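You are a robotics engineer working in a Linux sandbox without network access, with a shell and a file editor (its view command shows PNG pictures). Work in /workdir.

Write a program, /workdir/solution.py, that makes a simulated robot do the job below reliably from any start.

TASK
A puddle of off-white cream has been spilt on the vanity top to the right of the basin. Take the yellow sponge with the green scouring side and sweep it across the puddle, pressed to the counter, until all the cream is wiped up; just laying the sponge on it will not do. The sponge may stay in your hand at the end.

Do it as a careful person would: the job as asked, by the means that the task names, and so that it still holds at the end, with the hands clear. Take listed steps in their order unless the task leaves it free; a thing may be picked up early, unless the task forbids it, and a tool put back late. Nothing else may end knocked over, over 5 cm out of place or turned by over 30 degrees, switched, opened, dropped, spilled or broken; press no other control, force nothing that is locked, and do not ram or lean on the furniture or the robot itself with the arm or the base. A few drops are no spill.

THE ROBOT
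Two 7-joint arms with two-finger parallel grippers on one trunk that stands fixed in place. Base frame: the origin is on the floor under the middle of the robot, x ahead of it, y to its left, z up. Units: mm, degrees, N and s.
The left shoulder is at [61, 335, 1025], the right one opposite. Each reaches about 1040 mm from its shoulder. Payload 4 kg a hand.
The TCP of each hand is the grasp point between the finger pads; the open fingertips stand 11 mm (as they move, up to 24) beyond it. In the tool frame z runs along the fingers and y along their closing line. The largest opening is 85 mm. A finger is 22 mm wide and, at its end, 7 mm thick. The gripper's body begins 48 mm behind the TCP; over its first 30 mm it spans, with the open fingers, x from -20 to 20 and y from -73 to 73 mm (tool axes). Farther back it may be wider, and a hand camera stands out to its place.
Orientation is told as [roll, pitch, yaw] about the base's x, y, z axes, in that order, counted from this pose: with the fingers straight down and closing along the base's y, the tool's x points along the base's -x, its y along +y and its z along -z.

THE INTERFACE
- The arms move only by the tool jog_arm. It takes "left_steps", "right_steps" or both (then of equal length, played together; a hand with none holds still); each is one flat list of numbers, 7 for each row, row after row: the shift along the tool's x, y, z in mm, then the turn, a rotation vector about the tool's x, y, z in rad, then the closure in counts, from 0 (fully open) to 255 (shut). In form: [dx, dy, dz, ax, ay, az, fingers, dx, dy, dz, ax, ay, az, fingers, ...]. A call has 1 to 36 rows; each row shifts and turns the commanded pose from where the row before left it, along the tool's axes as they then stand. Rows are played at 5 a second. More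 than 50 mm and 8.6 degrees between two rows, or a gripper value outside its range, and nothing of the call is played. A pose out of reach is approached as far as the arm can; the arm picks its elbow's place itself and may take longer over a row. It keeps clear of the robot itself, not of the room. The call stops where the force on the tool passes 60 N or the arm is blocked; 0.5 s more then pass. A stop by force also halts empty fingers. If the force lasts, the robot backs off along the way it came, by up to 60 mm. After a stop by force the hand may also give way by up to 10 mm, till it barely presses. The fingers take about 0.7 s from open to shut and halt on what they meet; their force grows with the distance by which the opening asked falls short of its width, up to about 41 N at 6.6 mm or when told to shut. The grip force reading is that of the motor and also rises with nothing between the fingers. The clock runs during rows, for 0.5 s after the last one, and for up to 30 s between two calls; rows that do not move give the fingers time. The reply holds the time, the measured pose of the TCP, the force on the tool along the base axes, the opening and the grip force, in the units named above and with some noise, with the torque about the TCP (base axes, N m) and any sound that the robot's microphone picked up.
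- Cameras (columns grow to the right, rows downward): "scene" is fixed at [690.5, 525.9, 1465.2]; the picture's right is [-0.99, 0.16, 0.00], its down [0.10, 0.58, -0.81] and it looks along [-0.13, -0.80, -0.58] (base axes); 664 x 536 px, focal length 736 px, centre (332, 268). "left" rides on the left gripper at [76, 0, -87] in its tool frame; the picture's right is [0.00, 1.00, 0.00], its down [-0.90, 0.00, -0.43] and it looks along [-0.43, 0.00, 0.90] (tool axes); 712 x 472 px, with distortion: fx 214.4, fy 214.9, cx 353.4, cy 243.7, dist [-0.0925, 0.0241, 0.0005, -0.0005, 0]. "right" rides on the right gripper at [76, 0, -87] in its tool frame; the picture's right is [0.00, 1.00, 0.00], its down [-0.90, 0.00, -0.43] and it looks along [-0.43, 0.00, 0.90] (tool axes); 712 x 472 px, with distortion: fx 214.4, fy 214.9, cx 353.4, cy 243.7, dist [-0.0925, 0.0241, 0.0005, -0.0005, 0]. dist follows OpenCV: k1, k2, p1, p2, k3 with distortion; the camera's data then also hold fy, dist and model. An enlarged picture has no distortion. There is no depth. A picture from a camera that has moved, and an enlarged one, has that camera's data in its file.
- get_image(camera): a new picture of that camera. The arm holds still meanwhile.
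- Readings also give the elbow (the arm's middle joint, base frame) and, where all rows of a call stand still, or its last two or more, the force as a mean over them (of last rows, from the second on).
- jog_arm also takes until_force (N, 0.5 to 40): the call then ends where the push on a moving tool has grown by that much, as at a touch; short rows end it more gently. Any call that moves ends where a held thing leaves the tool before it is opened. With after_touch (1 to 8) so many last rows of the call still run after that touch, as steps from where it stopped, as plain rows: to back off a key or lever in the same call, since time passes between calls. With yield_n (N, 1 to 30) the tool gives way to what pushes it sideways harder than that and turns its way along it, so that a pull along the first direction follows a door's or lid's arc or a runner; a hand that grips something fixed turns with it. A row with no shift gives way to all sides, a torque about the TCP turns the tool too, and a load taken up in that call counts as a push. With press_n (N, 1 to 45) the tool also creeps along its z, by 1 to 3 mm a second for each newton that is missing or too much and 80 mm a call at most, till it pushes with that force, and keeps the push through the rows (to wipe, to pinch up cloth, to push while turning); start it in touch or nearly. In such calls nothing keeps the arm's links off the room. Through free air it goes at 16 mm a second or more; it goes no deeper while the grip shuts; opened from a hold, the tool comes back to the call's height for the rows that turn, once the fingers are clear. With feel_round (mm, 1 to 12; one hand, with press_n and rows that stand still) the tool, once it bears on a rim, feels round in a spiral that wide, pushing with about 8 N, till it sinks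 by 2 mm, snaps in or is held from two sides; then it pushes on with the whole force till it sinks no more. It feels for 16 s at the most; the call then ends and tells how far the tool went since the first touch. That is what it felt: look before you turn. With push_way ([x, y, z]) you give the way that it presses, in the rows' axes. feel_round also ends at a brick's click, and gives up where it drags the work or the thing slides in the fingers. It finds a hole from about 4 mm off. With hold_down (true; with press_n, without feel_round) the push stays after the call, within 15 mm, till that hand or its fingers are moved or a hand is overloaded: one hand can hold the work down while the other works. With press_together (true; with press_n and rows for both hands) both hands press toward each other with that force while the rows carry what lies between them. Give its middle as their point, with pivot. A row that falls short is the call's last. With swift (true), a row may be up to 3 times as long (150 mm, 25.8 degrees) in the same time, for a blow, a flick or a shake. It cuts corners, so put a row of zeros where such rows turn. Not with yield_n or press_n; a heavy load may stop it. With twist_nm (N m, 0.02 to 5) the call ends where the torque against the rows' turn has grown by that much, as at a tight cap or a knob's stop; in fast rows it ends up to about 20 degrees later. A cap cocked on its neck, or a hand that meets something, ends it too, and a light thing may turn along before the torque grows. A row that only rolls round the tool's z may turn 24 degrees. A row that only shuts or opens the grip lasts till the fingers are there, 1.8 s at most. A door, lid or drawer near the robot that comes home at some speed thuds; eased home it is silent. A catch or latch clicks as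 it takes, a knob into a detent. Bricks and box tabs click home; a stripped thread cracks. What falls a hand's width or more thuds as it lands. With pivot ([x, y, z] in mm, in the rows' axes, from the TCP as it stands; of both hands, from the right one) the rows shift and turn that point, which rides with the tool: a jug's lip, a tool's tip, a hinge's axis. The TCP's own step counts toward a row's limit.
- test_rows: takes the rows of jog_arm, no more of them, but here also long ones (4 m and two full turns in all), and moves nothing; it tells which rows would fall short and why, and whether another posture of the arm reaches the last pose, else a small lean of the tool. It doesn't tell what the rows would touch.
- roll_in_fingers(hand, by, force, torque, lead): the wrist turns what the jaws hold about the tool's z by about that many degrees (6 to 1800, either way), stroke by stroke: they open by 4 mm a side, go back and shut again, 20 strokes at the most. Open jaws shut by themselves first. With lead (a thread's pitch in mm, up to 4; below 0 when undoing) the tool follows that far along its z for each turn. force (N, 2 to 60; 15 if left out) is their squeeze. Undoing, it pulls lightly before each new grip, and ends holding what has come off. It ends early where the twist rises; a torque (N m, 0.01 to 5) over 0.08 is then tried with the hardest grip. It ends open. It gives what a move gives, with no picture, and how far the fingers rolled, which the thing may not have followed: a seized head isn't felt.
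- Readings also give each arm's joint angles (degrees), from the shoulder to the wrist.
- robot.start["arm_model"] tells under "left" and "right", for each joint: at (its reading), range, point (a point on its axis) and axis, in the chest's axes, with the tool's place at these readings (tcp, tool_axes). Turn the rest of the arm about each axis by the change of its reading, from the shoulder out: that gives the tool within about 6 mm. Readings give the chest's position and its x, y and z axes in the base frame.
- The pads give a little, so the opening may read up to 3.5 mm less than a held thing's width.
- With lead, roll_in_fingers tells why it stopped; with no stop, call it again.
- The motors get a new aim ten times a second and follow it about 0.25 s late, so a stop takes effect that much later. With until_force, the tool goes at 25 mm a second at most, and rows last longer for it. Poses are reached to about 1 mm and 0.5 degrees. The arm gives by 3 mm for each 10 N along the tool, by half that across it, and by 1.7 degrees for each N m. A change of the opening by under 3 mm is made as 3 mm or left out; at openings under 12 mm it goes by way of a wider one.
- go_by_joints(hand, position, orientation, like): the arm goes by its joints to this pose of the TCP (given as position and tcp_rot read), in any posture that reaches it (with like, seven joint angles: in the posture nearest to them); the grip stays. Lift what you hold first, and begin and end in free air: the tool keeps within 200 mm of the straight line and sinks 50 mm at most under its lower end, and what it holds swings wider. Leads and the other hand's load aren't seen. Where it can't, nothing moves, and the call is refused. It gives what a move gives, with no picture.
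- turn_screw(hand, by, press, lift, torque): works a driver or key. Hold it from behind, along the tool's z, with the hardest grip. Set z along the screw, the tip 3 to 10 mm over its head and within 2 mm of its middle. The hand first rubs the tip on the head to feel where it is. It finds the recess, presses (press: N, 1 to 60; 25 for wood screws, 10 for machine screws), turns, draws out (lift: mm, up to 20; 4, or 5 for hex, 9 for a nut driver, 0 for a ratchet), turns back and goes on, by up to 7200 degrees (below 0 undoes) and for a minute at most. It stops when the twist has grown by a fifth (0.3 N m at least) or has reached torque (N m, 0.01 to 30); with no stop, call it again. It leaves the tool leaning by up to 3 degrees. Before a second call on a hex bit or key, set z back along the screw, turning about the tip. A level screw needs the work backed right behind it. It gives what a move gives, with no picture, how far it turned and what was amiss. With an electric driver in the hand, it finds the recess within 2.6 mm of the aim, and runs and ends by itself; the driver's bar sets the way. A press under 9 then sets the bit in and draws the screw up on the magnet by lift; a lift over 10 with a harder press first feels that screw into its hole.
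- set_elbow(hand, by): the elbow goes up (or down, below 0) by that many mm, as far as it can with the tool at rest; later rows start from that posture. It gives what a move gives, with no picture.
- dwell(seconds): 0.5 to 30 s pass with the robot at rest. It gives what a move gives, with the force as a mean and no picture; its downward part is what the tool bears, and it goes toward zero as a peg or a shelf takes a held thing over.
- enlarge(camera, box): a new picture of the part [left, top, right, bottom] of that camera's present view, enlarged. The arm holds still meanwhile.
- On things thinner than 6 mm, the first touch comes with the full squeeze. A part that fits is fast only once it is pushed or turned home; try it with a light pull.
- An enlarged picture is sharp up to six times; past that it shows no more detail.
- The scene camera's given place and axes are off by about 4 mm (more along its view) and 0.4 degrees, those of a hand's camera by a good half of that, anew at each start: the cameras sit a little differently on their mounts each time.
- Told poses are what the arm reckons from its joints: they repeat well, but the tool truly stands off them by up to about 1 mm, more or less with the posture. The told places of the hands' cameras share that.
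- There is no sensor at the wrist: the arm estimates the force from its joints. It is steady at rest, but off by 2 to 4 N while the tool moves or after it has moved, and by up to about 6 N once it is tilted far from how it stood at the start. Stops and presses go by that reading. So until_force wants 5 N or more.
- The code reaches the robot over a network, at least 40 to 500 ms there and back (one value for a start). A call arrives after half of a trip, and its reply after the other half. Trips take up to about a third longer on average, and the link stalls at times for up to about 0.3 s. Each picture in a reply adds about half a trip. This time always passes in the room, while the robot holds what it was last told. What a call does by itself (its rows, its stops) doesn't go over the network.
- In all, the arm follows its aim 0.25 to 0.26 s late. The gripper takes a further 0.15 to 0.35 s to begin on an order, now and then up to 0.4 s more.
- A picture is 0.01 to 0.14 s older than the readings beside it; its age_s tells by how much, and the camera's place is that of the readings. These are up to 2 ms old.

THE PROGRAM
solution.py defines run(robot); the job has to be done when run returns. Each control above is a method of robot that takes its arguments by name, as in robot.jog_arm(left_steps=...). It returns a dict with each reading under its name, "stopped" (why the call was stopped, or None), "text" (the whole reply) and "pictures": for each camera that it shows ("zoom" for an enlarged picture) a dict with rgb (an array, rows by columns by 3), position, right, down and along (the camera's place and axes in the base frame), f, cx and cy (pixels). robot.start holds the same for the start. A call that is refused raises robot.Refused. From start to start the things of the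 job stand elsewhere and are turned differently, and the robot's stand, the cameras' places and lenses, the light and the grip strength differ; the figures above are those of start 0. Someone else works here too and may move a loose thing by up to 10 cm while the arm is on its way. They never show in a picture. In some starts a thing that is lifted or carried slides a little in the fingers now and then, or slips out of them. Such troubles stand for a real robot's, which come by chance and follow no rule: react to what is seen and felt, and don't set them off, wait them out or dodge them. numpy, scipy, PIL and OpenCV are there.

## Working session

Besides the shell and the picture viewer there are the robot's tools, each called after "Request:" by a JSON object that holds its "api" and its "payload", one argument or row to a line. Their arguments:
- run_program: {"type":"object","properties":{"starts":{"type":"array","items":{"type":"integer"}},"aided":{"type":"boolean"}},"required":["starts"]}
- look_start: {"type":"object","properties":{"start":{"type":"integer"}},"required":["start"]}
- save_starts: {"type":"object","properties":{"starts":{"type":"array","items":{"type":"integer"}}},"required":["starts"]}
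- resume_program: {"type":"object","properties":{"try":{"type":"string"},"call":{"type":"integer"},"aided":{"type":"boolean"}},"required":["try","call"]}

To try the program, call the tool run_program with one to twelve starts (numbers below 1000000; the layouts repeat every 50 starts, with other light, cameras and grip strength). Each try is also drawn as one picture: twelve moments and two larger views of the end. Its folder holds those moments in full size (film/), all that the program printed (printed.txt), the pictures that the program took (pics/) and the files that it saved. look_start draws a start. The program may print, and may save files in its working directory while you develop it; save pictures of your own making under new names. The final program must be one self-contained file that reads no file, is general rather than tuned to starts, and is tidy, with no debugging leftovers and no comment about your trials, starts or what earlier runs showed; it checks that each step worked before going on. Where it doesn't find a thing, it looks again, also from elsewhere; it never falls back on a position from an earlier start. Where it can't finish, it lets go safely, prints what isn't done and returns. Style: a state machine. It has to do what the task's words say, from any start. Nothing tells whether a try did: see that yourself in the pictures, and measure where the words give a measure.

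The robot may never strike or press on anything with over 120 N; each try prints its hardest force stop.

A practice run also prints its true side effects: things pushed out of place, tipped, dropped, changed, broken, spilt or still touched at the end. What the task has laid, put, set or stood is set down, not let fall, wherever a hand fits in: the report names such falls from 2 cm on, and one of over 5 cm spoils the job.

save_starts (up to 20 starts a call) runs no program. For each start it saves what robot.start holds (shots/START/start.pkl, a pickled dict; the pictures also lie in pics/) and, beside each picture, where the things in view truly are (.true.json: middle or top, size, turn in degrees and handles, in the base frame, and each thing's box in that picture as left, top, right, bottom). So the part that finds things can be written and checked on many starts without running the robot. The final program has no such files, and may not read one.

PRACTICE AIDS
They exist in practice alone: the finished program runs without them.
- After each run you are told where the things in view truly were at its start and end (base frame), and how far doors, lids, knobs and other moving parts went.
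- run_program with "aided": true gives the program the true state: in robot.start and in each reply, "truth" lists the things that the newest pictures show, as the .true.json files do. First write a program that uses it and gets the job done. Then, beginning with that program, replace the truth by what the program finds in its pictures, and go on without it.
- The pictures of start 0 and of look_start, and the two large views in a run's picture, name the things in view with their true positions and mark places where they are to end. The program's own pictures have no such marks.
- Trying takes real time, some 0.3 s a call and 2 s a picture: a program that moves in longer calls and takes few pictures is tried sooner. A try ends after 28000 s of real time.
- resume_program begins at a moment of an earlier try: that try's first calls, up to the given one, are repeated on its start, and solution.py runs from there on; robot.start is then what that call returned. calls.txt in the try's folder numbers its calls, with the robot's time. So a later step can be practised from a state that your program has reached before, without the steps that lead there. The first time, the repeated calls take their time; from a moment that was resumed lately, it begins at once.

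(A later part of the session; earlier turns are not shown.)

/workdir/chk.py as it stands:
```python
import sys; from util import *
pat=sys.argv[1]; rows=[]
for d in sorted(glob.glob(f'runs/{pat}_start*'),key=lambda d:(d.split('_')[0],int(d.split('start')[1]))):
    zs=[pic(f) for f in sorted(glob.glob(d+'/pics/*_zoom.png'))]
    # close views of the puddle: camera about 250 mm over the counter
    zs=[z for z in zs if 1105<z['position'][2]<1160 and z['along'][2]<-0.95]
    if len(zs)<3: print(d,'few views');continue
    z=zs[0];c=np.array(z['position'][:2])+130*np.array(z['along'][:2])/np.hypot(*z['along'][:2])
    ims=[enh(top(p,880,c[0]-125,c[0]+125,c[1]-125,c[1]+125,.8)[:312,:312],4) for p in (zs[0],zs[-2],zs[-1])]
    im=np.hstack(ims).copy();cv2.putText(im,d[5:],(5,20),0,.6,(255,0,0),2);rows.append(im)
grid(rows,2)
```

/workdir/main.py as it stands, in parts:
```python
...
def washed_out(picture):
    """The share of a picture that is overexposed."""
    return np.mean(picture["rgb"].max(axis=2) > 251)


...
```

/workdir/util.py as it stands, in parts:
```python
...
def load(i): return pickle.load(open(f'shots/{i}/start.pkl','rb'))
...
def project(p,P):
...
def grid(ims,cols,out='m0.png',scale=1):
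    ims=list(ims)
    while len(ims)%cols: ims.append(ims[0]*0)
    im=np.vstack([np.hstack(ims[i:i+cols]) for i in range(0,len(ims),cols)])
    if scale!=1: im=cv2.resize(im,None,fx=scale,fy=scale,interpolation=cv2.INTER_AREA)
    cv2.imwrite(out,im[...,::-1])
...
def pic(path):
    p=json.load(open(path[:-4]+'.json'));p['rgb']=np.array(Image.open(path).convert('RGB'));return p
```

Request:
{"api": "run_program", "payload": {
  "starts": [37,87,328,408,302,438]
}}

```text
start 37: the program ran to its end; ended at 83 s after 61 calls; force stops 0; side effects: none; picture: runs/028_start37/film.png
truly, at the start (base frame, mm): sponge middle [710.0, 10.0, 896.0]; makeup mirror head middle [788.0, -258.0, 1173.0], turned to 37.0 degrees (shut -20.0, open 200.0); night light switch middle [634.0, -461.0, 1178.0], slid to 0.0 (shut 0.0, open 10.0); mirror cord middle [691.0, -317.0, 887.0]; mirror light knob middle [759.0, -215.0, 918.0], turned to 0.0 degrees (shut 0.0, open 90.0); night light middle [629.0, -482.0, 1218.0], turned 180.0 degrees; makeup mirror middle [788.0, -258.0, 1030.0], turned -146.0 degrees; tissue box middle [716.0, -430.0, 936.0], turned -90.0 degrees
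truly, at the end (base frame, mm): sponge middle [767.0, 18.0, 896.0]; night light switch middle [634.0, -461.0, 1178.0], slid to 0.0 (shut 0.0, open 10.0); night light middle [629.0, -482.0, 1218.0], turned 180.0 degrees; pink lotion cap middle [938.0, -14.0, 998.0], turned -96.0 degrees; pink lotion bottle middle [938.0, -14.0, 937.0], turned -96.0 degrees; black body mist cap middle [993.0, 40.0, 1062.0], turned -102.0 degrees; black body mist bottle middle [993.0, 40.0, 968.0], turned -102.0 degrees; paper towel roll middle [885.0, -100.0, 1021.0], turned 110.0 degrees; mouthwash bottle middle [1078.0, 119.0, 1009.0], turned -104.0 degrees; mirror cord middle [691.0, -317.0, 887.0]; tissue box middle [716.0, -430.0, 936.0], turned -90.0 degrees; makeup mirror head middle [788.0, -258.0, 1173.0], turned to 37.0 degrees (shut -20.0, open 200.0); brow gel bottle middle [1022.0, -15.0, 927.0], turned -90.0 degrees; mouthwash cap middle [1078.0, 119.0, 1128.0], turned -104.0 degrees; roll-on perfume bottle middle [1005.0, -67.0, 929.0], turned -90.0 degrees
truly, parts that move: makeup mirror head turns from -20 (shut) to 200 (open) degrees: 37 at the start, 37 to 37 on the way, 37 at the end; night light switch slides from 0 (shut) to 10 (open) mm: 0 at the start, 0 to 0 on the way, 0 at the end; mirror light knob turns from 0 (shut) to 90 (open) degrees: 0 at the start, 0 to 0 on the way, 0 at the end; pink lotion spray button slides from 0 (shut) to 5 (open) mm: -0 at the start, -0 to -0 on the way, -0 at the end; cold tap lever turns from 0 (shut) to 75 (open) degrees: 0 at the start, 0 to 0 on the way, 0 at the end; right vanity drawer slides from 0 (shut) to 360 (open) mm: 0 at the start, 0 to 0 on the way, 0 at the end; hot tap lever turns from 0 (shut) to 75 (open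) degrees: 0 at the start, 0 to 0 on the way, 0 at the end
refused
Done: the cream is wiped up and the sponge lies on the counter.

start 87: the program ran to its end; ended at 95 s after 44 calls; force stops 0; side effects: none; picture: runs/028_start87/film.png
truly, at the start (base frame, mm): sponge middle [710.0, 10.0, 896.0]; night light switch middle [634.0, -461.0, 1178.0], slid to 0.0 (shut 0.0, open 10.0); night light middle [629.0, -482.0, 1218.0], turned 180.0 degrees
truly, at the end (base frame, mm): sponge middle [766.0, 14.0, 896.0]; night light switch middle [634.0, -461.0, 1178.0], slid to 0.0 (shut 0.0, open 10.0); night light middle [629.0, -482.0, 1218.0], turned 180.0 degrees; pink lotion cap middle [938.0, -14.0, 998.0], turned -96.0 degrees; pink lotion bottle middle [938.0, -14.0, 937.0], turned -96.0 degrees; black body mist bottle middle [993.0, 40.0, 968.0], turned -102.0 degrees; paper towel roll middle [885.0, -100.0, 1021.0], turned 110.0 degrees; mirror cord middle [691.0, -317.0, 887.0]; makeup mirror head middle [788.0, -258.0, 1173.0], turned to 37.0 degrees (shut -20.0, open 200.0); tissue box middle [716.0, -430.0, 936.0], turned -90.0 degrees; mouthwash bottle middle [1078.0, 119.0, 1009.0], turned -104.0 degrees; brow gel bottle middle [1022.0, -15.0, 927.0], turned -90.0 degrees; mouthwash cap middle [1078.0, 119.0, 1128.0], turned -104.0 degrees; roll-on perfume bottle middle [1005.0, -67.0, 929.0], turned -90.0 degrees
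truly, parts that move: night light switch slides from 0 (shut) to 10 (open) mm: 0 at the start, 0 to 0 on the way, 0 at the end; makeup mirror head turns from -20 (shut) to 200 (open) degrees: 37 at the start, 37 to 37 on the way, 37 at the end; mirror light knob turns from 0 (shut) to 90 (open) degrees: 0 at the start, 0 to 0 on the way, 0 at the end; pink lotion spray button slides from 0 (shut) to 5 (open) mm: -0 at the start, -0 to -0 on the way, -0 at the end; cold tap lever turns from 0 (shut) to 75 (open) degrees: 0 at the start, 0 to 0 on the way, 0 at the end; right vanity drawer slides from 0 (shut) to 360 (open) mm: 0 at the start, 0 to 0 on the way, 0 at the end
Done: the cream is wiped up and the sponge lies on the counter.

start 328: the program ran to its end; ended at 123 s after 93 calls; force stops 0; side effects: none; picture: runs/028_start328/film.png
truly, at the start (base frame, mm): sponge middle [633.0, -2.0, 896.0]; makeup mirror head middle [738.0, -308.0, 1173.0], turned to 37.0 degrees (shut -20.0, open 200.0); mirror light knob middle [709.0, -265.0, 918.0], turned to 0.0 degrees (shut 0.0, open 90.0); mirror cord middle [641.0, -367.0, 887.0]; makeup mirror middle [738.0, -308.0, 1030.0], turned -146.0 degrees; paper towel roll middle [835.0, -150.0, 1021.0], turned 110.0 degrees
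truly, at the end (base frame, mm): sponge middle [798.0, 447.0, 785.0]; makeup mirror head middle [738.0, -308.0, 1173.0], turned to 37.0 degrees (shut -20.0, open 200.0); mirror cord middle [641.0, -367.0, 887.0]; tissue box middle [666.0, -480.0, 936.0], turned -90.0 degrees; mirror light knob middle [709.0, -265.0, 918.0], turned to 0.0 degrees (shut 0.0, open 90.0); paper towel roll middle [835.0, -150.0, 1021.0], turned 110.0 degrees; makeup mirror middle [738.0, -308.0, 1030.0], turned -146.0 degrees
truly, parts that move: makeup mirror head turns from -20 (shut) to 200 (open) degrees: 37 at the start, 37 to 37 on the way, 37 at the end; mirror light knob turns from 0 (shut) to 90 (open) degrees: 0 at the start, 0 to 0 on the way, 0 at the end; pink lotion spray button slides from 0 (shut) to 5 (open) mm: -0 at the start, -0 to -0 on the way, -0 at the end; cold tap lever turns from 0 (shut) to 75 (open) degrees: 0 at the start, 0 to 0 on the way, 0 at the end; hot tap lever turns from 0 (shut) to 75 (open) degrees: 0 at the start, 0 to 0 on the way, 0 at the end; right vanity drawer slides from 0 (shut) to 360 (open) mm: 0 at the start, 0 to 0 on the way, 0 at the end
Not done: the cream has not been seen to be all wiped up, since the sponge is not to be found lying green side up.

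start 408: the program ran to its end; ended at 89 s after 46 calls; force stops 0; side effects: none; picture: runs/028_start408/film.png
truly, at the start (base frame, mm): sponge middle [879.0, -9.0, 896.0]
truly, at the end (base frame, mm): sponge middle [814.0, -33.0, 896.0]; night light switch middle [684.0, -511.0, 1178.0], slid to 0.0 (shut 0.0, open 10.0); pink lotion spray button middle [988.0, -64.0, 1006.0], slid to -0.0 (shut 0.0, open 5.0); pink lotion cap middle [988.0, -64.0, 998.0], turned -96.0 degrees; night light middle [679.0, -532.0, 1218.0], turned 180.0 degrees; pink lotion bottle middle [988.0, -64.0, 937.0], turned -96.0 degrees; black body mist bottle middle [1043.0, -10.0, 968.0], turned -102.0 degrees; paper towel roll middle [935.0, -150.0, 1021.0], turned 110.0 degrees; mouthwash bottle middle [1128.0, 69.0, 1009.0], turned -104.0 degrees; brow gel bottle middle [1072.0, -65.0, 927.0], turned -90.0 degrees; roll-on perfume bottle middle [1055.0, -117.0, 929.0], turned -90.0 degrees
truly, parts that move: night light switch slides from 0 (shut) to 10 (open) mm: 0 at the start, 0 to 0 on the way, 0 at the end; pink lotion spray button slides from 0 (shut) to 5 (open) mm: -0 at the start, -0 to -0 on the way, -0 at the end; mirror light knob turns from 0 (shut) to 90 (open) degrees: 0 at the start, 0 to 0 on the way, 0 at the end; cold tap lever turns from 0 (shut) to 75 (open) degrees: 0 at the start, 0 to 0 on the way, 0 at the end; hair mist spray button slides from 0 (shut) to 5 (open) mm: -0 at the start, -0 to -0 on the way, -0 at the end; right vanity drawer slides from 0 (shut) to 360 (open) mm: 0 at the start, 0 to 0 on the way, 0 at the end; makeup mirror head turns from -20 (shut) to 200 (open) degrees: 37 at the start, 37 to 37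 on the way, 37 at the end
Done: the cream is wiped up and the sponge lies on the counter.

start 302: the program ran to its end; ended at 88 s after 45 calls; force stops 0; side effects: none; picture: runs/028_start302/film.png
truly, at the start (base frame, mm): sponge middle [670.0, 15.0, 896.0]; makeup mirror head middle [788.0, -308.0, 1173.0], turned to 37.0 degrees (shut -20.0, open 200.0); mirror light knob middle [759.0, -265.0, 918.0], turned to 0.0 degrees (shut 0.0, open 90.0); mirror cord middle [691.0, -367.0, 887.0]; makeup mirror middle [788.0, -308.0, 1030.0], turned -146.0 degrees
truly, at the end (base frame, mm): sponge middle [764.0, -38.0, 896.0]; pink lotion cap middle [938.0, -64.0, 998.0], turned -96.0 degrees; pink lotion bottle middle [938.0, -64.0, 937.0], turned -96.0 degrees; black body mist bottle middle [993.0, -10.0, 968.0], turned -102.0 degrees; paper towel roll middle [885.0, -150.0, 1021.0], turned 110.0 degrees; makeup mirror head middle [788.0, -308.0, 1173.0], turned to 37.0 degrees (shut -20.0, open 200.0); mouthwash bottle middle [1078.0, 69.0, 1009.0], turned -104.0 degrees; mirror cord middle [691.0, -367.0, 887.0]; brow gel bottle middle [1022.0, -65.0, 927.0], turned -90.0 degrees; tissue box middle [716.0, -480.0, 936.0], turned -90.0 degrees; roll-on perfume bottle middle [1005.0, -117.0, 929.0], turned -90.0 degrees
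truly, parts that move: makeup mirror head turns from -20 (shut) to 200 (open) degrees: 37 at the start, 37 to 37 on the way, 37 at the end; mirror light knob turns from 0 (shut) to 90 (open) degrees: 0 at the start, 0 to 0 on the way, 0 at the end; pink lotion spray button slides from 0 (shut) to 5 (open) mm: -0 at the start, -0 to -0 on the way, -0 at the end; cold tap lever turns from 0 (shut) to 75 (open) degrees: 0 at the start, 0 to 0 on the way, 0 at the end; right vanity drawer slides from 0 (shut) to 360 (open) mm: 0 at the start, 0 to 0 on the way, 0 at the end; right basin door turns from 0 (shut) to 100 (open) degrees: 0 at the start, 0 to 0 on the way, 0 at the end
Done: the cream is wiped up and the sponge lies on the counter.

start 438: the program ran to its end; ended at 87 s after 45 calls; force stops 0; side effects: none; picture: runs/028_start438/film.png
truly, at the start (base frame, mm): sponge middle [788.0, -28.0, 896.0]
truly, at the end (base frame, mm): sponge middle [761.0, -40.0, 896.0]; night light middle [629.0, -532.0, 1218.0], turned 180.0 degrees; pink lotion cap middle [938.0, -64.0, 998.0], turned -96.0 degrees; pink lotion bottle middle [938.0, -64.0, 937.0], turned -96.0 degrees; black body mist bottle middle [993.0, -10.0, 968.0], turned -102.0 degrees; paper towel roll middle [885.0, -150.0, 1021.0], turned 110.0 degrees; makeup mirror head middle [788.0, -308.0, 1173.0], turned to 37.0 degrees (shut -20.0, open 200.0); mirror cord middle [691.0, -367.0, 887.0]; mouthwash bottle middle [1078.0, 69.0, 1009.0], turned -104.0 degrees; brow gel bottle middle [1022.0, -65.0, 927.0], turned -90.0 degrees; tissue box middle [716.0, -480.0, 936.0], turned -90.0 degrees; mouthwash cap middle [1078.0, 69.0, 1128.0], turned -104.0 degrees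; roll-on perfume bottle middle [1005.0, -117.0, 929.0], turned -90.0 degrees
truly, parts that move: makeup mirror head turns from -20 (shut) to 200 (open) degrees: 37 at the start, 37 to 37 on the way, 37 at the end; pink lotion spray button slides from 0 (shut) to 5 (open) mm: -0 at the start, -0 to -0 on the way, -0 at the end; mirror light knob turns from 0 (shut) to 90 (open) degrees: 0 at the start, 0 to 0 on the way, 0 at the end; cold tap lever turns from 0 (shut) to 75 (open) degrees: 0 at the start, 0 to 0 on the way, 0 at the end; right vanity drawer slides from 0 (shut) to 360 (open) mm: 0 at the start, 0 to 0 on the way, 0 at the end
Done: the cream is wiped up and the sponge lies on the counter.
```

```bash
cd /workdir && python3 summ.py 028 | cut -c1-260; grep -E -A12 'FELLSHORT' runs/028_start37/dev.txt | cut -c1-260; python3 chk.py 028
```

```text
028_start37 PSCFaRPSaGWI minz 912.5 ff 5.1 elbow 1219.0 j3 -66.0 137.0 ['[712.   12.6] 908.6 -0.5 counter 880.5 grasp (-1, 45) '] ["as the arm can: row 10 (row 10: joint 1 at its end (1 is at the shoulder); short by 19.0 mm and 1.0 degrees)']", "['left hand ou
028_start87 PSCFaGWI minz 912.6 ff 5.2 elbow 1304.0 j3 -52.0 34.0 ['[708.2   7.7] 911.7 -0.4 counter 880.7 grasp (0, 45) '] 
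028_start302 PSCFaGWI minz 911.2 ff 5.3 elbow 1178.0 j3 -53.0 50.0 ['[669.6  13.6] 912.0 61.2 counter 882.4 grasp (49, 50) '] 
028_start328 PSCFaGWS minz 901.8 ff 7.6 elbow 1242.0 j3 -144.0 8.0 ['[631.1  -1.6] 911.9 80.4 counter 874.6 grasp (-100, 45) '] ['w 16 (left hand): the arm was blocked (hand on something outside); the commanded pose is now the measured one ']
028_start408 PSCFaGWI minz 910.5 ff 4.3 elbow 1201.0 j3 -49.0 13.0 ['[877.1  -6.1] 915.0 0.5 counter 880.6 grasp (0, 45) '] 
028_start438 PSCFaGWI minz 910.8 ff 5.8 elbow 1262.0 j3 -55.0 22.0 ['[784.8 -31. ] 906.5 2.6 counter 880.1 grasp (3, 45) '] 
   FELLSHORT [175.3, -63.4, 93.9, 91.2, 108.0, 82.2, -88.0] ['left hand out of reach, approached as far as the arm can: row 10 (row 10: joint 1 at its end (1 is at the shoulder); short by 19.0 mm and 1.0 degrees)']
STATE retreat
   l t24.5 n4 aim[676.1  28.9 981.6] at[676.1, 29.0, 981.7] [0.2, 44.5, 178.6] F[-0.4, -0.2, 2.1] op84.7 ff0.1 j[175. -63.  94.  91. 108.  82. -88.] e[ 433.  348. 1219.]  
   l t26.2 n6 aim[ 658.6   29.5 1044.4] at[658.8, 29.5, 1044.7] [0.2, 44.5, 178.6] F[-0.5, 0.8, 1.5] op84.7 ff0.0 j[175. -58.  90.  88. 102.  85. -84.] e[ 412.  349. 1255.]  
   l t28.0 n6 aim[ 514.5   56.8 1119.9] at[515.2, 57.2, 1119.8] [0.3, 44.6, 178.7] F[-0.1, 0.0, 2.5] op84.7 ff0.0 j[169. -44.  76. 102.  87.  95. -94.] e[ 347.  374. 1329.]  
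  -> [711.9  12. ] 908.9 -0.5 counter 880.5 grasp (-1, 45) cream [744.3  96. ] [822.  186.3]
STATE take_posture
   J t34.5 at[515.0, 57.1, 1119.5] [0.1, 40.1, 168.2] F[-0.2, 0.5, 2.4] op84.7 j[ 45.   6.   4. 100.  28.  41. -45.]  []
   l t35.2 n1 aim[ 514.5   56.8 1119.9] at[513.8, 57.1, 1120.4] [0.1, 40.1, 168.1] F[-0.2, 0.6, 2.5] op84.7 ff0.2 j[ 45.   6.   4. 100.  28.  41. -45.] e[  95.  303. 1443.]  
  -> [711.9  12. ] 908.9 -0.5 counter 880.5 grasp (-1, 45) cream [744.3  96. ] [822.  186.3]
STATE locate_sponge
  -> [712.1  12.5] 908.6 -0.5 counter 880.5 grasp (-1, 45) cream [744.3  96. ] [822.  186.3]
STATE approach
```

View /workdir/m0.png

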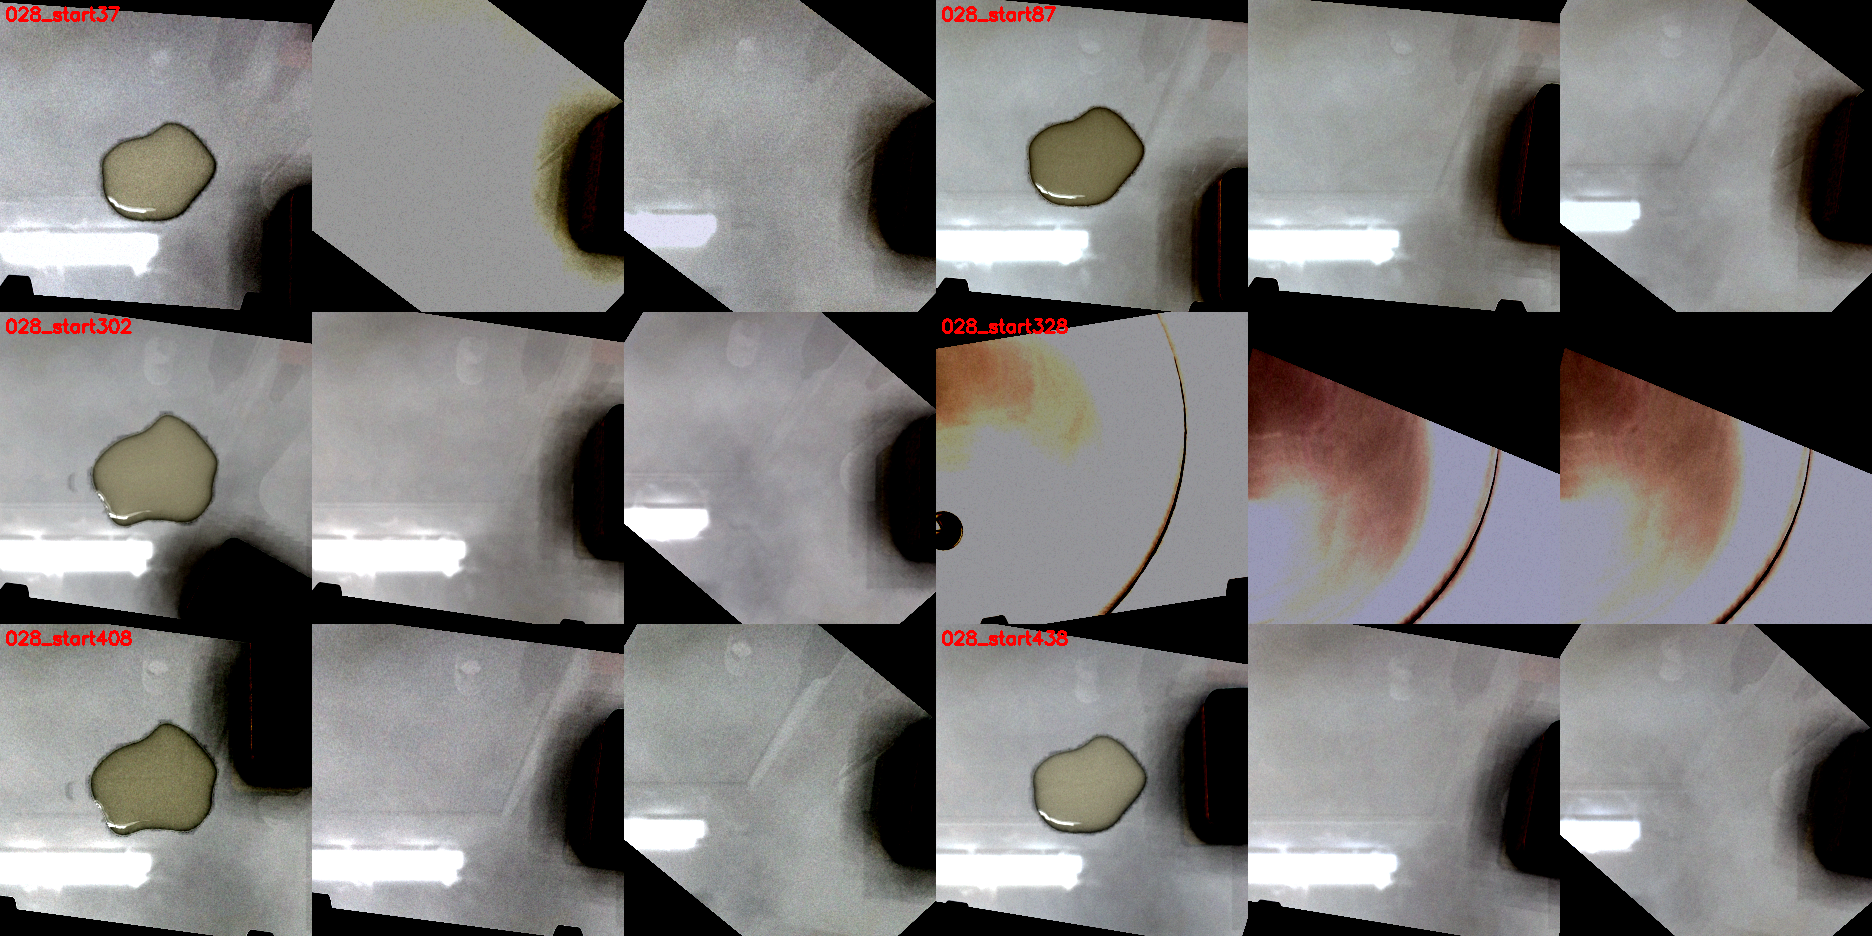

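```bash
cd /workdir && cut -c1-200 runs/028_start328/dev.txt | sed 's/ j\[.*e\[.*\] / /' | head -48; python3 - <<'E'
from util import *; import main as M
fs=sorted(glob.glob('runs/028_start328/pics/*.png'))
print([(f.split('/')[-1][:-4],round(float(M.washed_out(pic(f))),2)) for f in fs])
ims=[]
for f in fs[:30]:
    o=np.zeros((536,712,3),np.uint8);im=pic(f)['rgb'][:536,:712];o[:im.shape[0],:im.shape[1]]=im;cv2.putText(o,f.split('/')[-1],(5,40),0,1.4,(255,0,0),3);ims.append(o)
grid(ims,6,scale=.45)
E
```

```text
STATE make_room
   r t3.1 n8 aim[ 381.1 -335.3 1159.8] at[382.3, -335.1, 1159.4] [0.1, 0.1, -19.6] F[-0.2, -0.1, 1.2] op85.2 ff0.1  
  -> None counter None grasp None cream None
STATE take_posture
   J t13.2 at[514.1, 57.0, 1119.9] [-0.2, 39.9, 168.1] F[1.8, -0.5, 0.3] op85.2 j[ 44.   6.   3. 100.  28.  42. -45.]  []
   l t14.2 n1 aim[ 514.5   56.7 1119.8] at[514.8, 56.3, 1119.6] [0.1, 40.3, 167.7] F[1.4, 0.1, -0.6] op85.2 ff0.1  
  -> None counter None grasp None cream None
STATE locate_sponge
  -> [633.8  -2.6] 911.2 80.3 counter 880.2 grasp None cream None
STATE locate_cream
   l t21.9 n11 aim[ 679.4  295.6 1015.2] at[681.3, 294.8, 1014.6] [0.2, 40.0, -171.0] F[0.9, 0.3, 0.0] op85.2 ff0.1  
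   l t28.0 n5 aim[ 687.9  366.8 1015.2] at[689.5, 365.2, 1014.5] [0.0, 40.1, 156.9] F[0.1, -0.1, -0.5] op85.2 ff0.1  
   l t38.8 n10 aim[ 494.5  206.7 1119.8] at[495.3, 207.2, 1118.8] [-0.1, 40.3, 154.8] F[1.3, -0.2, 0.8] op85.2 ff0.1  
   l t44.9 n6 aim[ 603.5  297.4 1015.2] at[604.7, 297.0, 1013.7] [0.3, 39.8, -171.0] F[1.1, 0.7, 0.0] op85.2 ff0.1  
   l t50.8 n5 aim[ 611.8  368.6 1015.2] at[613.4, 366.9, 1015.0] [0.3, 40.3, 157.3] F[2.2, 0.2, 0.4] op85.2 ff0.0  
  -> [633.8  -2.6] 911.2 80.3 counter 880.2 grasp None cream [669.5 347.8] [710.1 410.1]
STATE feel_counter
   l t56.7 n5 aim[675.9 447.5 950.9] at[676.9, 446.0, 949.2] [0.2, 45.2, -175.4] F[1.9, 1.8, -0.1] op34.4 ff0.1  
   l t58.9 n6 aim[675.9 447.5 919.9] at[677.6, 445.9, 918.1] [0.2, 45.2, -175.5] F[2.7, 0.5, 0.6] op34.4 ff0.1  
   l t62.8 n29 aim[679.9 446.6 898.3] at[679.9, 446.6, 898.3] [0.3, 45.4, -175.2] F[3.9, 1.9, 1.0] op34.4 ff0.1 stopped in row 15 (lef
   l t64.7 n5 aim[675.9 447.5 950.9] at[673.2, 446.6, 950.9] [0.1, 44.8, -175.4] F[0.8, 0.9, -0.5] op34.4 ff0.0  
  -> [633.8  -2.6] 911.2 80.3 counter 874.6 grasp None cream [669.5 347.8] [710.1 410.1]
STATE approach
   l t68.7 n16 aim[641.5  42.7 976.3] at[639.8, 41.8, 975.1] [0.7, 45.0, 81.1] F[0.7, -1.8, -0.7] op84.8 ff0.0  
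  -> [631.1  -1.6] 911.9 80.4 counter 874.6 grasp (-100, 45) cream [669.5 347.8] [710.1 410.1]
STATE take_sponge
   l t71.5 n4 aim[631.1  -1.6 938.3] at[629.9, -3.0, 937.7] [0.6, 45.1, 81.1] F[0.6, -2.5, -0.3] op84.8 ff0.0  
   l t73.7 n5 aim[631.1  -1.6 910.3] at[629.5, -2.8, 909.1] [0.6, 45.2, 81.1] F[1.3, -2.6, 0.4] op84.8 ff0.0  
   l t77.0 n4 aim[631.1  -1.6 910.3] at[630.6, -1.5, 912.6] [0.0, 45.1, 80.8] F[0.2, -1.9, 3.9] op36.0 ff8.7  
   l t78.7 n4 aim[631.1  -1.6 932.3] at[629.8, -2.9, 931.4] [0.3, 45.0, 81.1] F[0.7, -1.2, -1.3] op35.6 ff7.2  
  -> [631.1  -1.6] 911.9 80.4 counter 874.6 grasp (-100, 45) cream [669.5 347.8] [710.1 410.1]
STATE wipe
   l t83.8 n21 aim[693.8 299.7 932.3] at[691.3, 298.5, 932.3] [0.0, 45.0, -177.8] F[1.3, -0.2, 1.2] op35.6 ff7.6  
   l t85.0 n2 aim[693.8 299.7 923.5] at[691.7, 299.2, 924.5] [-0.3, 45.2, -177.9] F[0.6, 0.4, 5.1] op36.0 ff9.1  
   l t86.5 n3 aim[693.8 299.7 906.3] at[691.4, 299.6, 919.2] [-1.0, 46.0, -178.1] F[-4.4, -0.6, 22.8] op36.8 ff11.2  
   l t90.5 n16 aim[687.2 457.8 906.3] at[686.0, 455.1, 909.9] [0.3, 45.0, -177.5] F[2.7, -1.9, 8.5] op36.8 ff10.1  
   l t91.6 n1 aim[695.2 458.1 906.3] at[693.7, 456.8, 909.3] [0.1, 44.8, -177.6] F[-0.4, -0.7, 8.1] op36.4 ff9.5  
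   l t92.7 n1 aim[695.2 458.1 901.3] at[694.4, 457.3, 906.0] [0.0, 45.0, -177.7] F[2.1, 1.3, 9.4] op36.4 ff9.7  
   l t93.7 n1 aim[695.2 458.1 896.6] at[695.3, 458.1, 901.8] [0.0, 45.0, -177.6] F[5.7, 0.4, 10.4] op36.4 ff9.8  
   l t98.3 n16 aim[706.5 357.7 918.3] at[706.5, 357.7, 918.3] [-7.4, 47.2, -176.7] F[4.0, 4.1, 5.6] op35.6 ff9.0 stopped in row 16 (le
   l t99.6 n2 aim[706.5 357.7 910.3] at[707.3, 358.6, 916.2] [-7.3, 47.6, -176.3] F[3.2, 3.7, 12.4] op36.4 ff9.3  
   l t103.1 n4 aim[706.5 357.7 910.3] at[707.3, 361.1, 918.7] [-7.6, 47.9, -176.3] F[3.4, 1.5, 0.6] op85.2 ff0.0  
   l t105.2 n6 aim[688.5 353.4 972.1] at[687.5, 349.8, 969.0] [-7.5, 46.9, -177.1] F[1.0, 1.2, -0.8] op85.2 ff0.0  
  -> [631.1  -1.6] 911.9 80.4 counter 874.6 grasp (-100, 45) cream [669.5 347.8] [710.1 410.1]
STATE locate_sponge
   l t108.6 n13 aim[ 514.5   56.7 1119.8] at[512.5, 53.7, 1118.1] [0.1, 40.0, 168.2] F[1.1, 1.7, -0.7] op85.2 ff0.1  
   l t111.8 n6 aim[ 494.5  206.7 1119.8] at[493.7, 203.6, 1117.3] [0.5, 39.9, 155.2] F[0.9, -1.1, -0.2] op85.2 ff0.0  
   l t114.2 n1 aim[ 494.5  206.7 1119.8] at[494.4, 205.8, 1120.5] [-0.1, 40.1, 154.9] F[1.5, -0.3, 0.1] op85.2 ff0.0  
[('000_left', 0.16), ('000_right', 0.0), ('000_scene', 0.08), ('005_left', 0.41), ('006_zoom', 0.66), ('007_left', 0.34), ('008_left', 0.37), ('009_left', 0.33), ('010_left', 0.28), ('011_left', 0.32), ('012_left', 0.38), ('015_left', 0.62), ('016_zoom', 0.94), ('017_zoom', 0.91), ('018_zoom', 0.69), ('020_zoom', 0.83), ('021_zoom', 0.91), ('022_zoom', 0.77), ('024_left', 0.57), ('025_zoom', 0.9), ('027_zoom', 0.53), ('028_zoom', 0.77), ('029_zoom', 0.96), ('030_zoom', 0.92), ('031_zoom', 0.9), ('032_scene', 0.08), ('033_scene', 0.08), ('034_scene', 0.08), ('035_scene', 0.08), ('036_scene', 0.08), ('037_scene', 0.08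), ('038_scene', 0.08), ('040_left', 0.4), ('041_left', 0.39), ('042_left', 0.37), ('043_left', 0.34), ('045_left', 0.43), ('046_left', 0.34), ('048_left', 0.53), ('049_zoom', 0.94), ('050_zoom', 0.91), ('052_zoom', 0.89), ('053_zoom', 0.86), ('054_zoom', 0.93), ('055_zoom', 0.88), ('057_left', 0.51), ('058_zoom', 0.89), ('060_zoom', 0.93), ('061_zoom', 0.73), ('062_zoom', 0.81), ('063_zoom', 0.82), ('064_zoom', 0.84), ('073_left', 0.31), ('074_zoom', 0.3), ('077_left', 0.27), ('097_left', 0.34), ('098_scene', 0.09), ('102_left', 0.29), ('103_scene', 0.1), ('105_left', 0.35), ('106_scene', 0.09)]
```

View /workdir/m0.png

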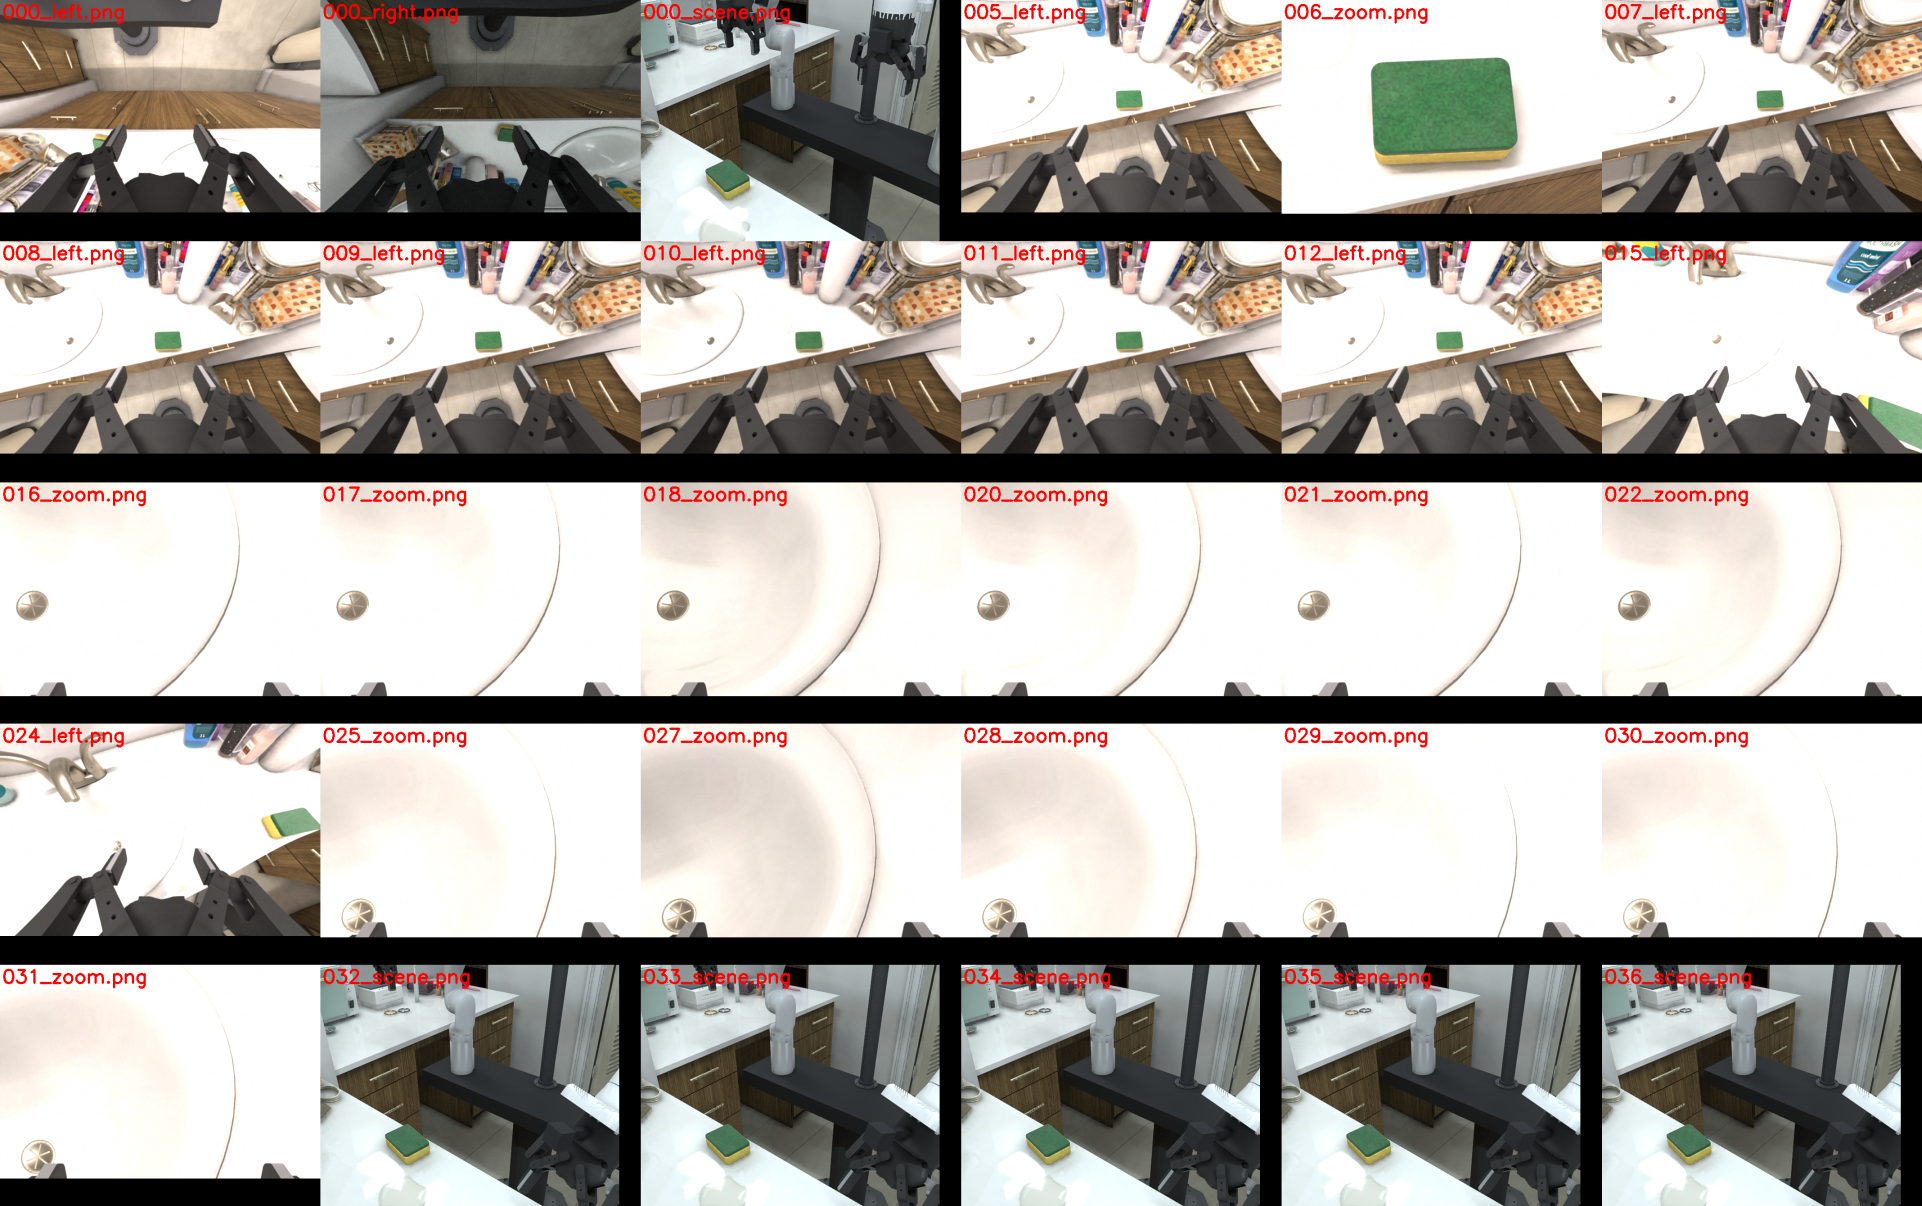

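```bash
cd /workdir && cat > t12.py <<'E'
from util import *; import main as M
from multiprocessing import Pool
def one(i):
    s=load(i);o=[i]
    for c in ('left','right','scene'):
        p=s['pictures'][c];im=p['rgb'].astype(float)
        X,Y=np.meshgrid(np.arange(700,860,6.),np.arange(-100,260,6.))
        uv=project(p,np.stack([X,Y,X*0+880],-1)).reshape(-1,2);h,w=im.shape[:2]
        uv=uv[(uv[:,0]>0)&(uv[:,0]<w-1)&(uv[:,1]>0)&(uv[:,1]<h-1)].astype(int)
        v=im[uv[:,1],uv[:,0]].max(1)
        v=v[v>0.6*np.percentile(v,90)]
        o+= [np.median(v),(v>251).mean()]
        if c!='scene': o.append(np.median(im[h-40:,w//2-40:w//2+40]))
    return o
if __name__=='__main__':
    R=np.array(Pool(8).map(one,sorted(int(d) for d in os.listdir('shots'))));np.save('expo.npy',R)
    np.set_printoptions(precision=2,suppress=True,linewidth=200)
    for k,n in ((1,'left'),(4,'right'),(7,'scene')):
        print(n,np.percentile(R[:,k],[0,5,25,50,75,90,95,100]));print(R[np.argsort(-R[:,k]-R[:,k+1])[:(14 if k==1 else 6)]])
    print(np.corrcoef(R[:,[1,4,7]].T)); print(R[np.isin(R[:,0],[37,64,12,4,17,38])])
E
python3 t12.py
```

```text
left [155.  208.1 227.  239.  252.  255.  255.  255. ]
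[[ 64.   255.     0.99  33.   209.     0.    19.   227.     0.  ]
 [328.   255.     0.98  48.   187.     0.    22.   251.     0.45]
 [237.   255.     0.98  39.   226.     0.    26.   174.     0.  ]
 [389.   255.     0.97  36.   252.     0.5   29.   210.     0.  ]
 [401.   255.     0.96  33.   208.     0.    24.   231.     0.01]
 [313.   255.     0.96  34.   218.     0.    21.   242.     0.31]
 [333.   255.     0.96  39.   217.     0.    26.   220.     0.09]
 [ 38.   255.     0.95  42.   205.     0.    24.   211.     0.  ]
 [443.   255.     0.95  33.   197.     0.    21.   204.     0.  ]
 [359.   255.     0.93  29.   200.     0.    19.   216.     0.01]
 [411.   255.     0.93  34.   201.     0.    23.   194.     0.  ]
 [364.   255.     0.93  28.   241.     0.01  26.   251.     0.46]
 [357.   255.     0.93  33.   241.     0.14  29.   254.     0.56]
 [317.   255.     0.92  37.   225.     0.01  28.   239.     0.13]]
right [180.  188.  205.  216.  233.  244.6 251.  255. ]
[[365.   240.     0.    27.   255.     0.97  36.   238.     0.03]
 [  3.   221.     0.    22.   255.     0.91  32.   228.     0.  ]
 [330.   222.     0.    23.   255.     0.8   33.   216.     0.  ]
 [ 42.   240.     0.    24.   255.     0.79  30.   238.     0.  ]
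 [384.   211.     0.    22.   254.     0.68  32.   241.     0.01]
 [  0.   240.     0.    29.   254.     0.63  32.   197.     0.  ]]
scene [133.  193.7 207.  218.  232.  244.6 251.  255. ]
[[363.   255.     0.78  32.   236.     0.    27.   255.     0.95]
 [214.   245.     0.01  29.   212.     0.    22.   255.     0.91]
 [408.   252.     0.54  32.   189.     0.    22.   255.     0.79]
 [350.   255.     0.9   31.   245.     0.34  30.   255.     0.72]
 [435.   241.     0.03  29.   211.     0.    26.   254.     0.7 ]
 [357.   255.     0.93  33.   241.     0.14  29.   254.     0.56]]
[[ 1.   -0.1   0.1 ]
 [-0.1   1.    0.23]
 [ 0.1   0.23  1.  ]]
[[  4.   255.     0.8   31.   218.     0.    23.   248.     0.31]
 [ 12.   249.     0.36  29.   212.     0.    23.   247.     0.15]
 [ 17.   248.     0.31  27.   241.     0.14  31.   206.     0.  ]
 [ 37.   254.     0.65  30.   245.     0.19  28.   192.     0.  ]
 [ 38.   255.     0.95  42.   205.     0.    24.   211.     0.  ]
 [ 64.   255.     0.99  33.   209.     0.    19.   227.     0.  ]]
```

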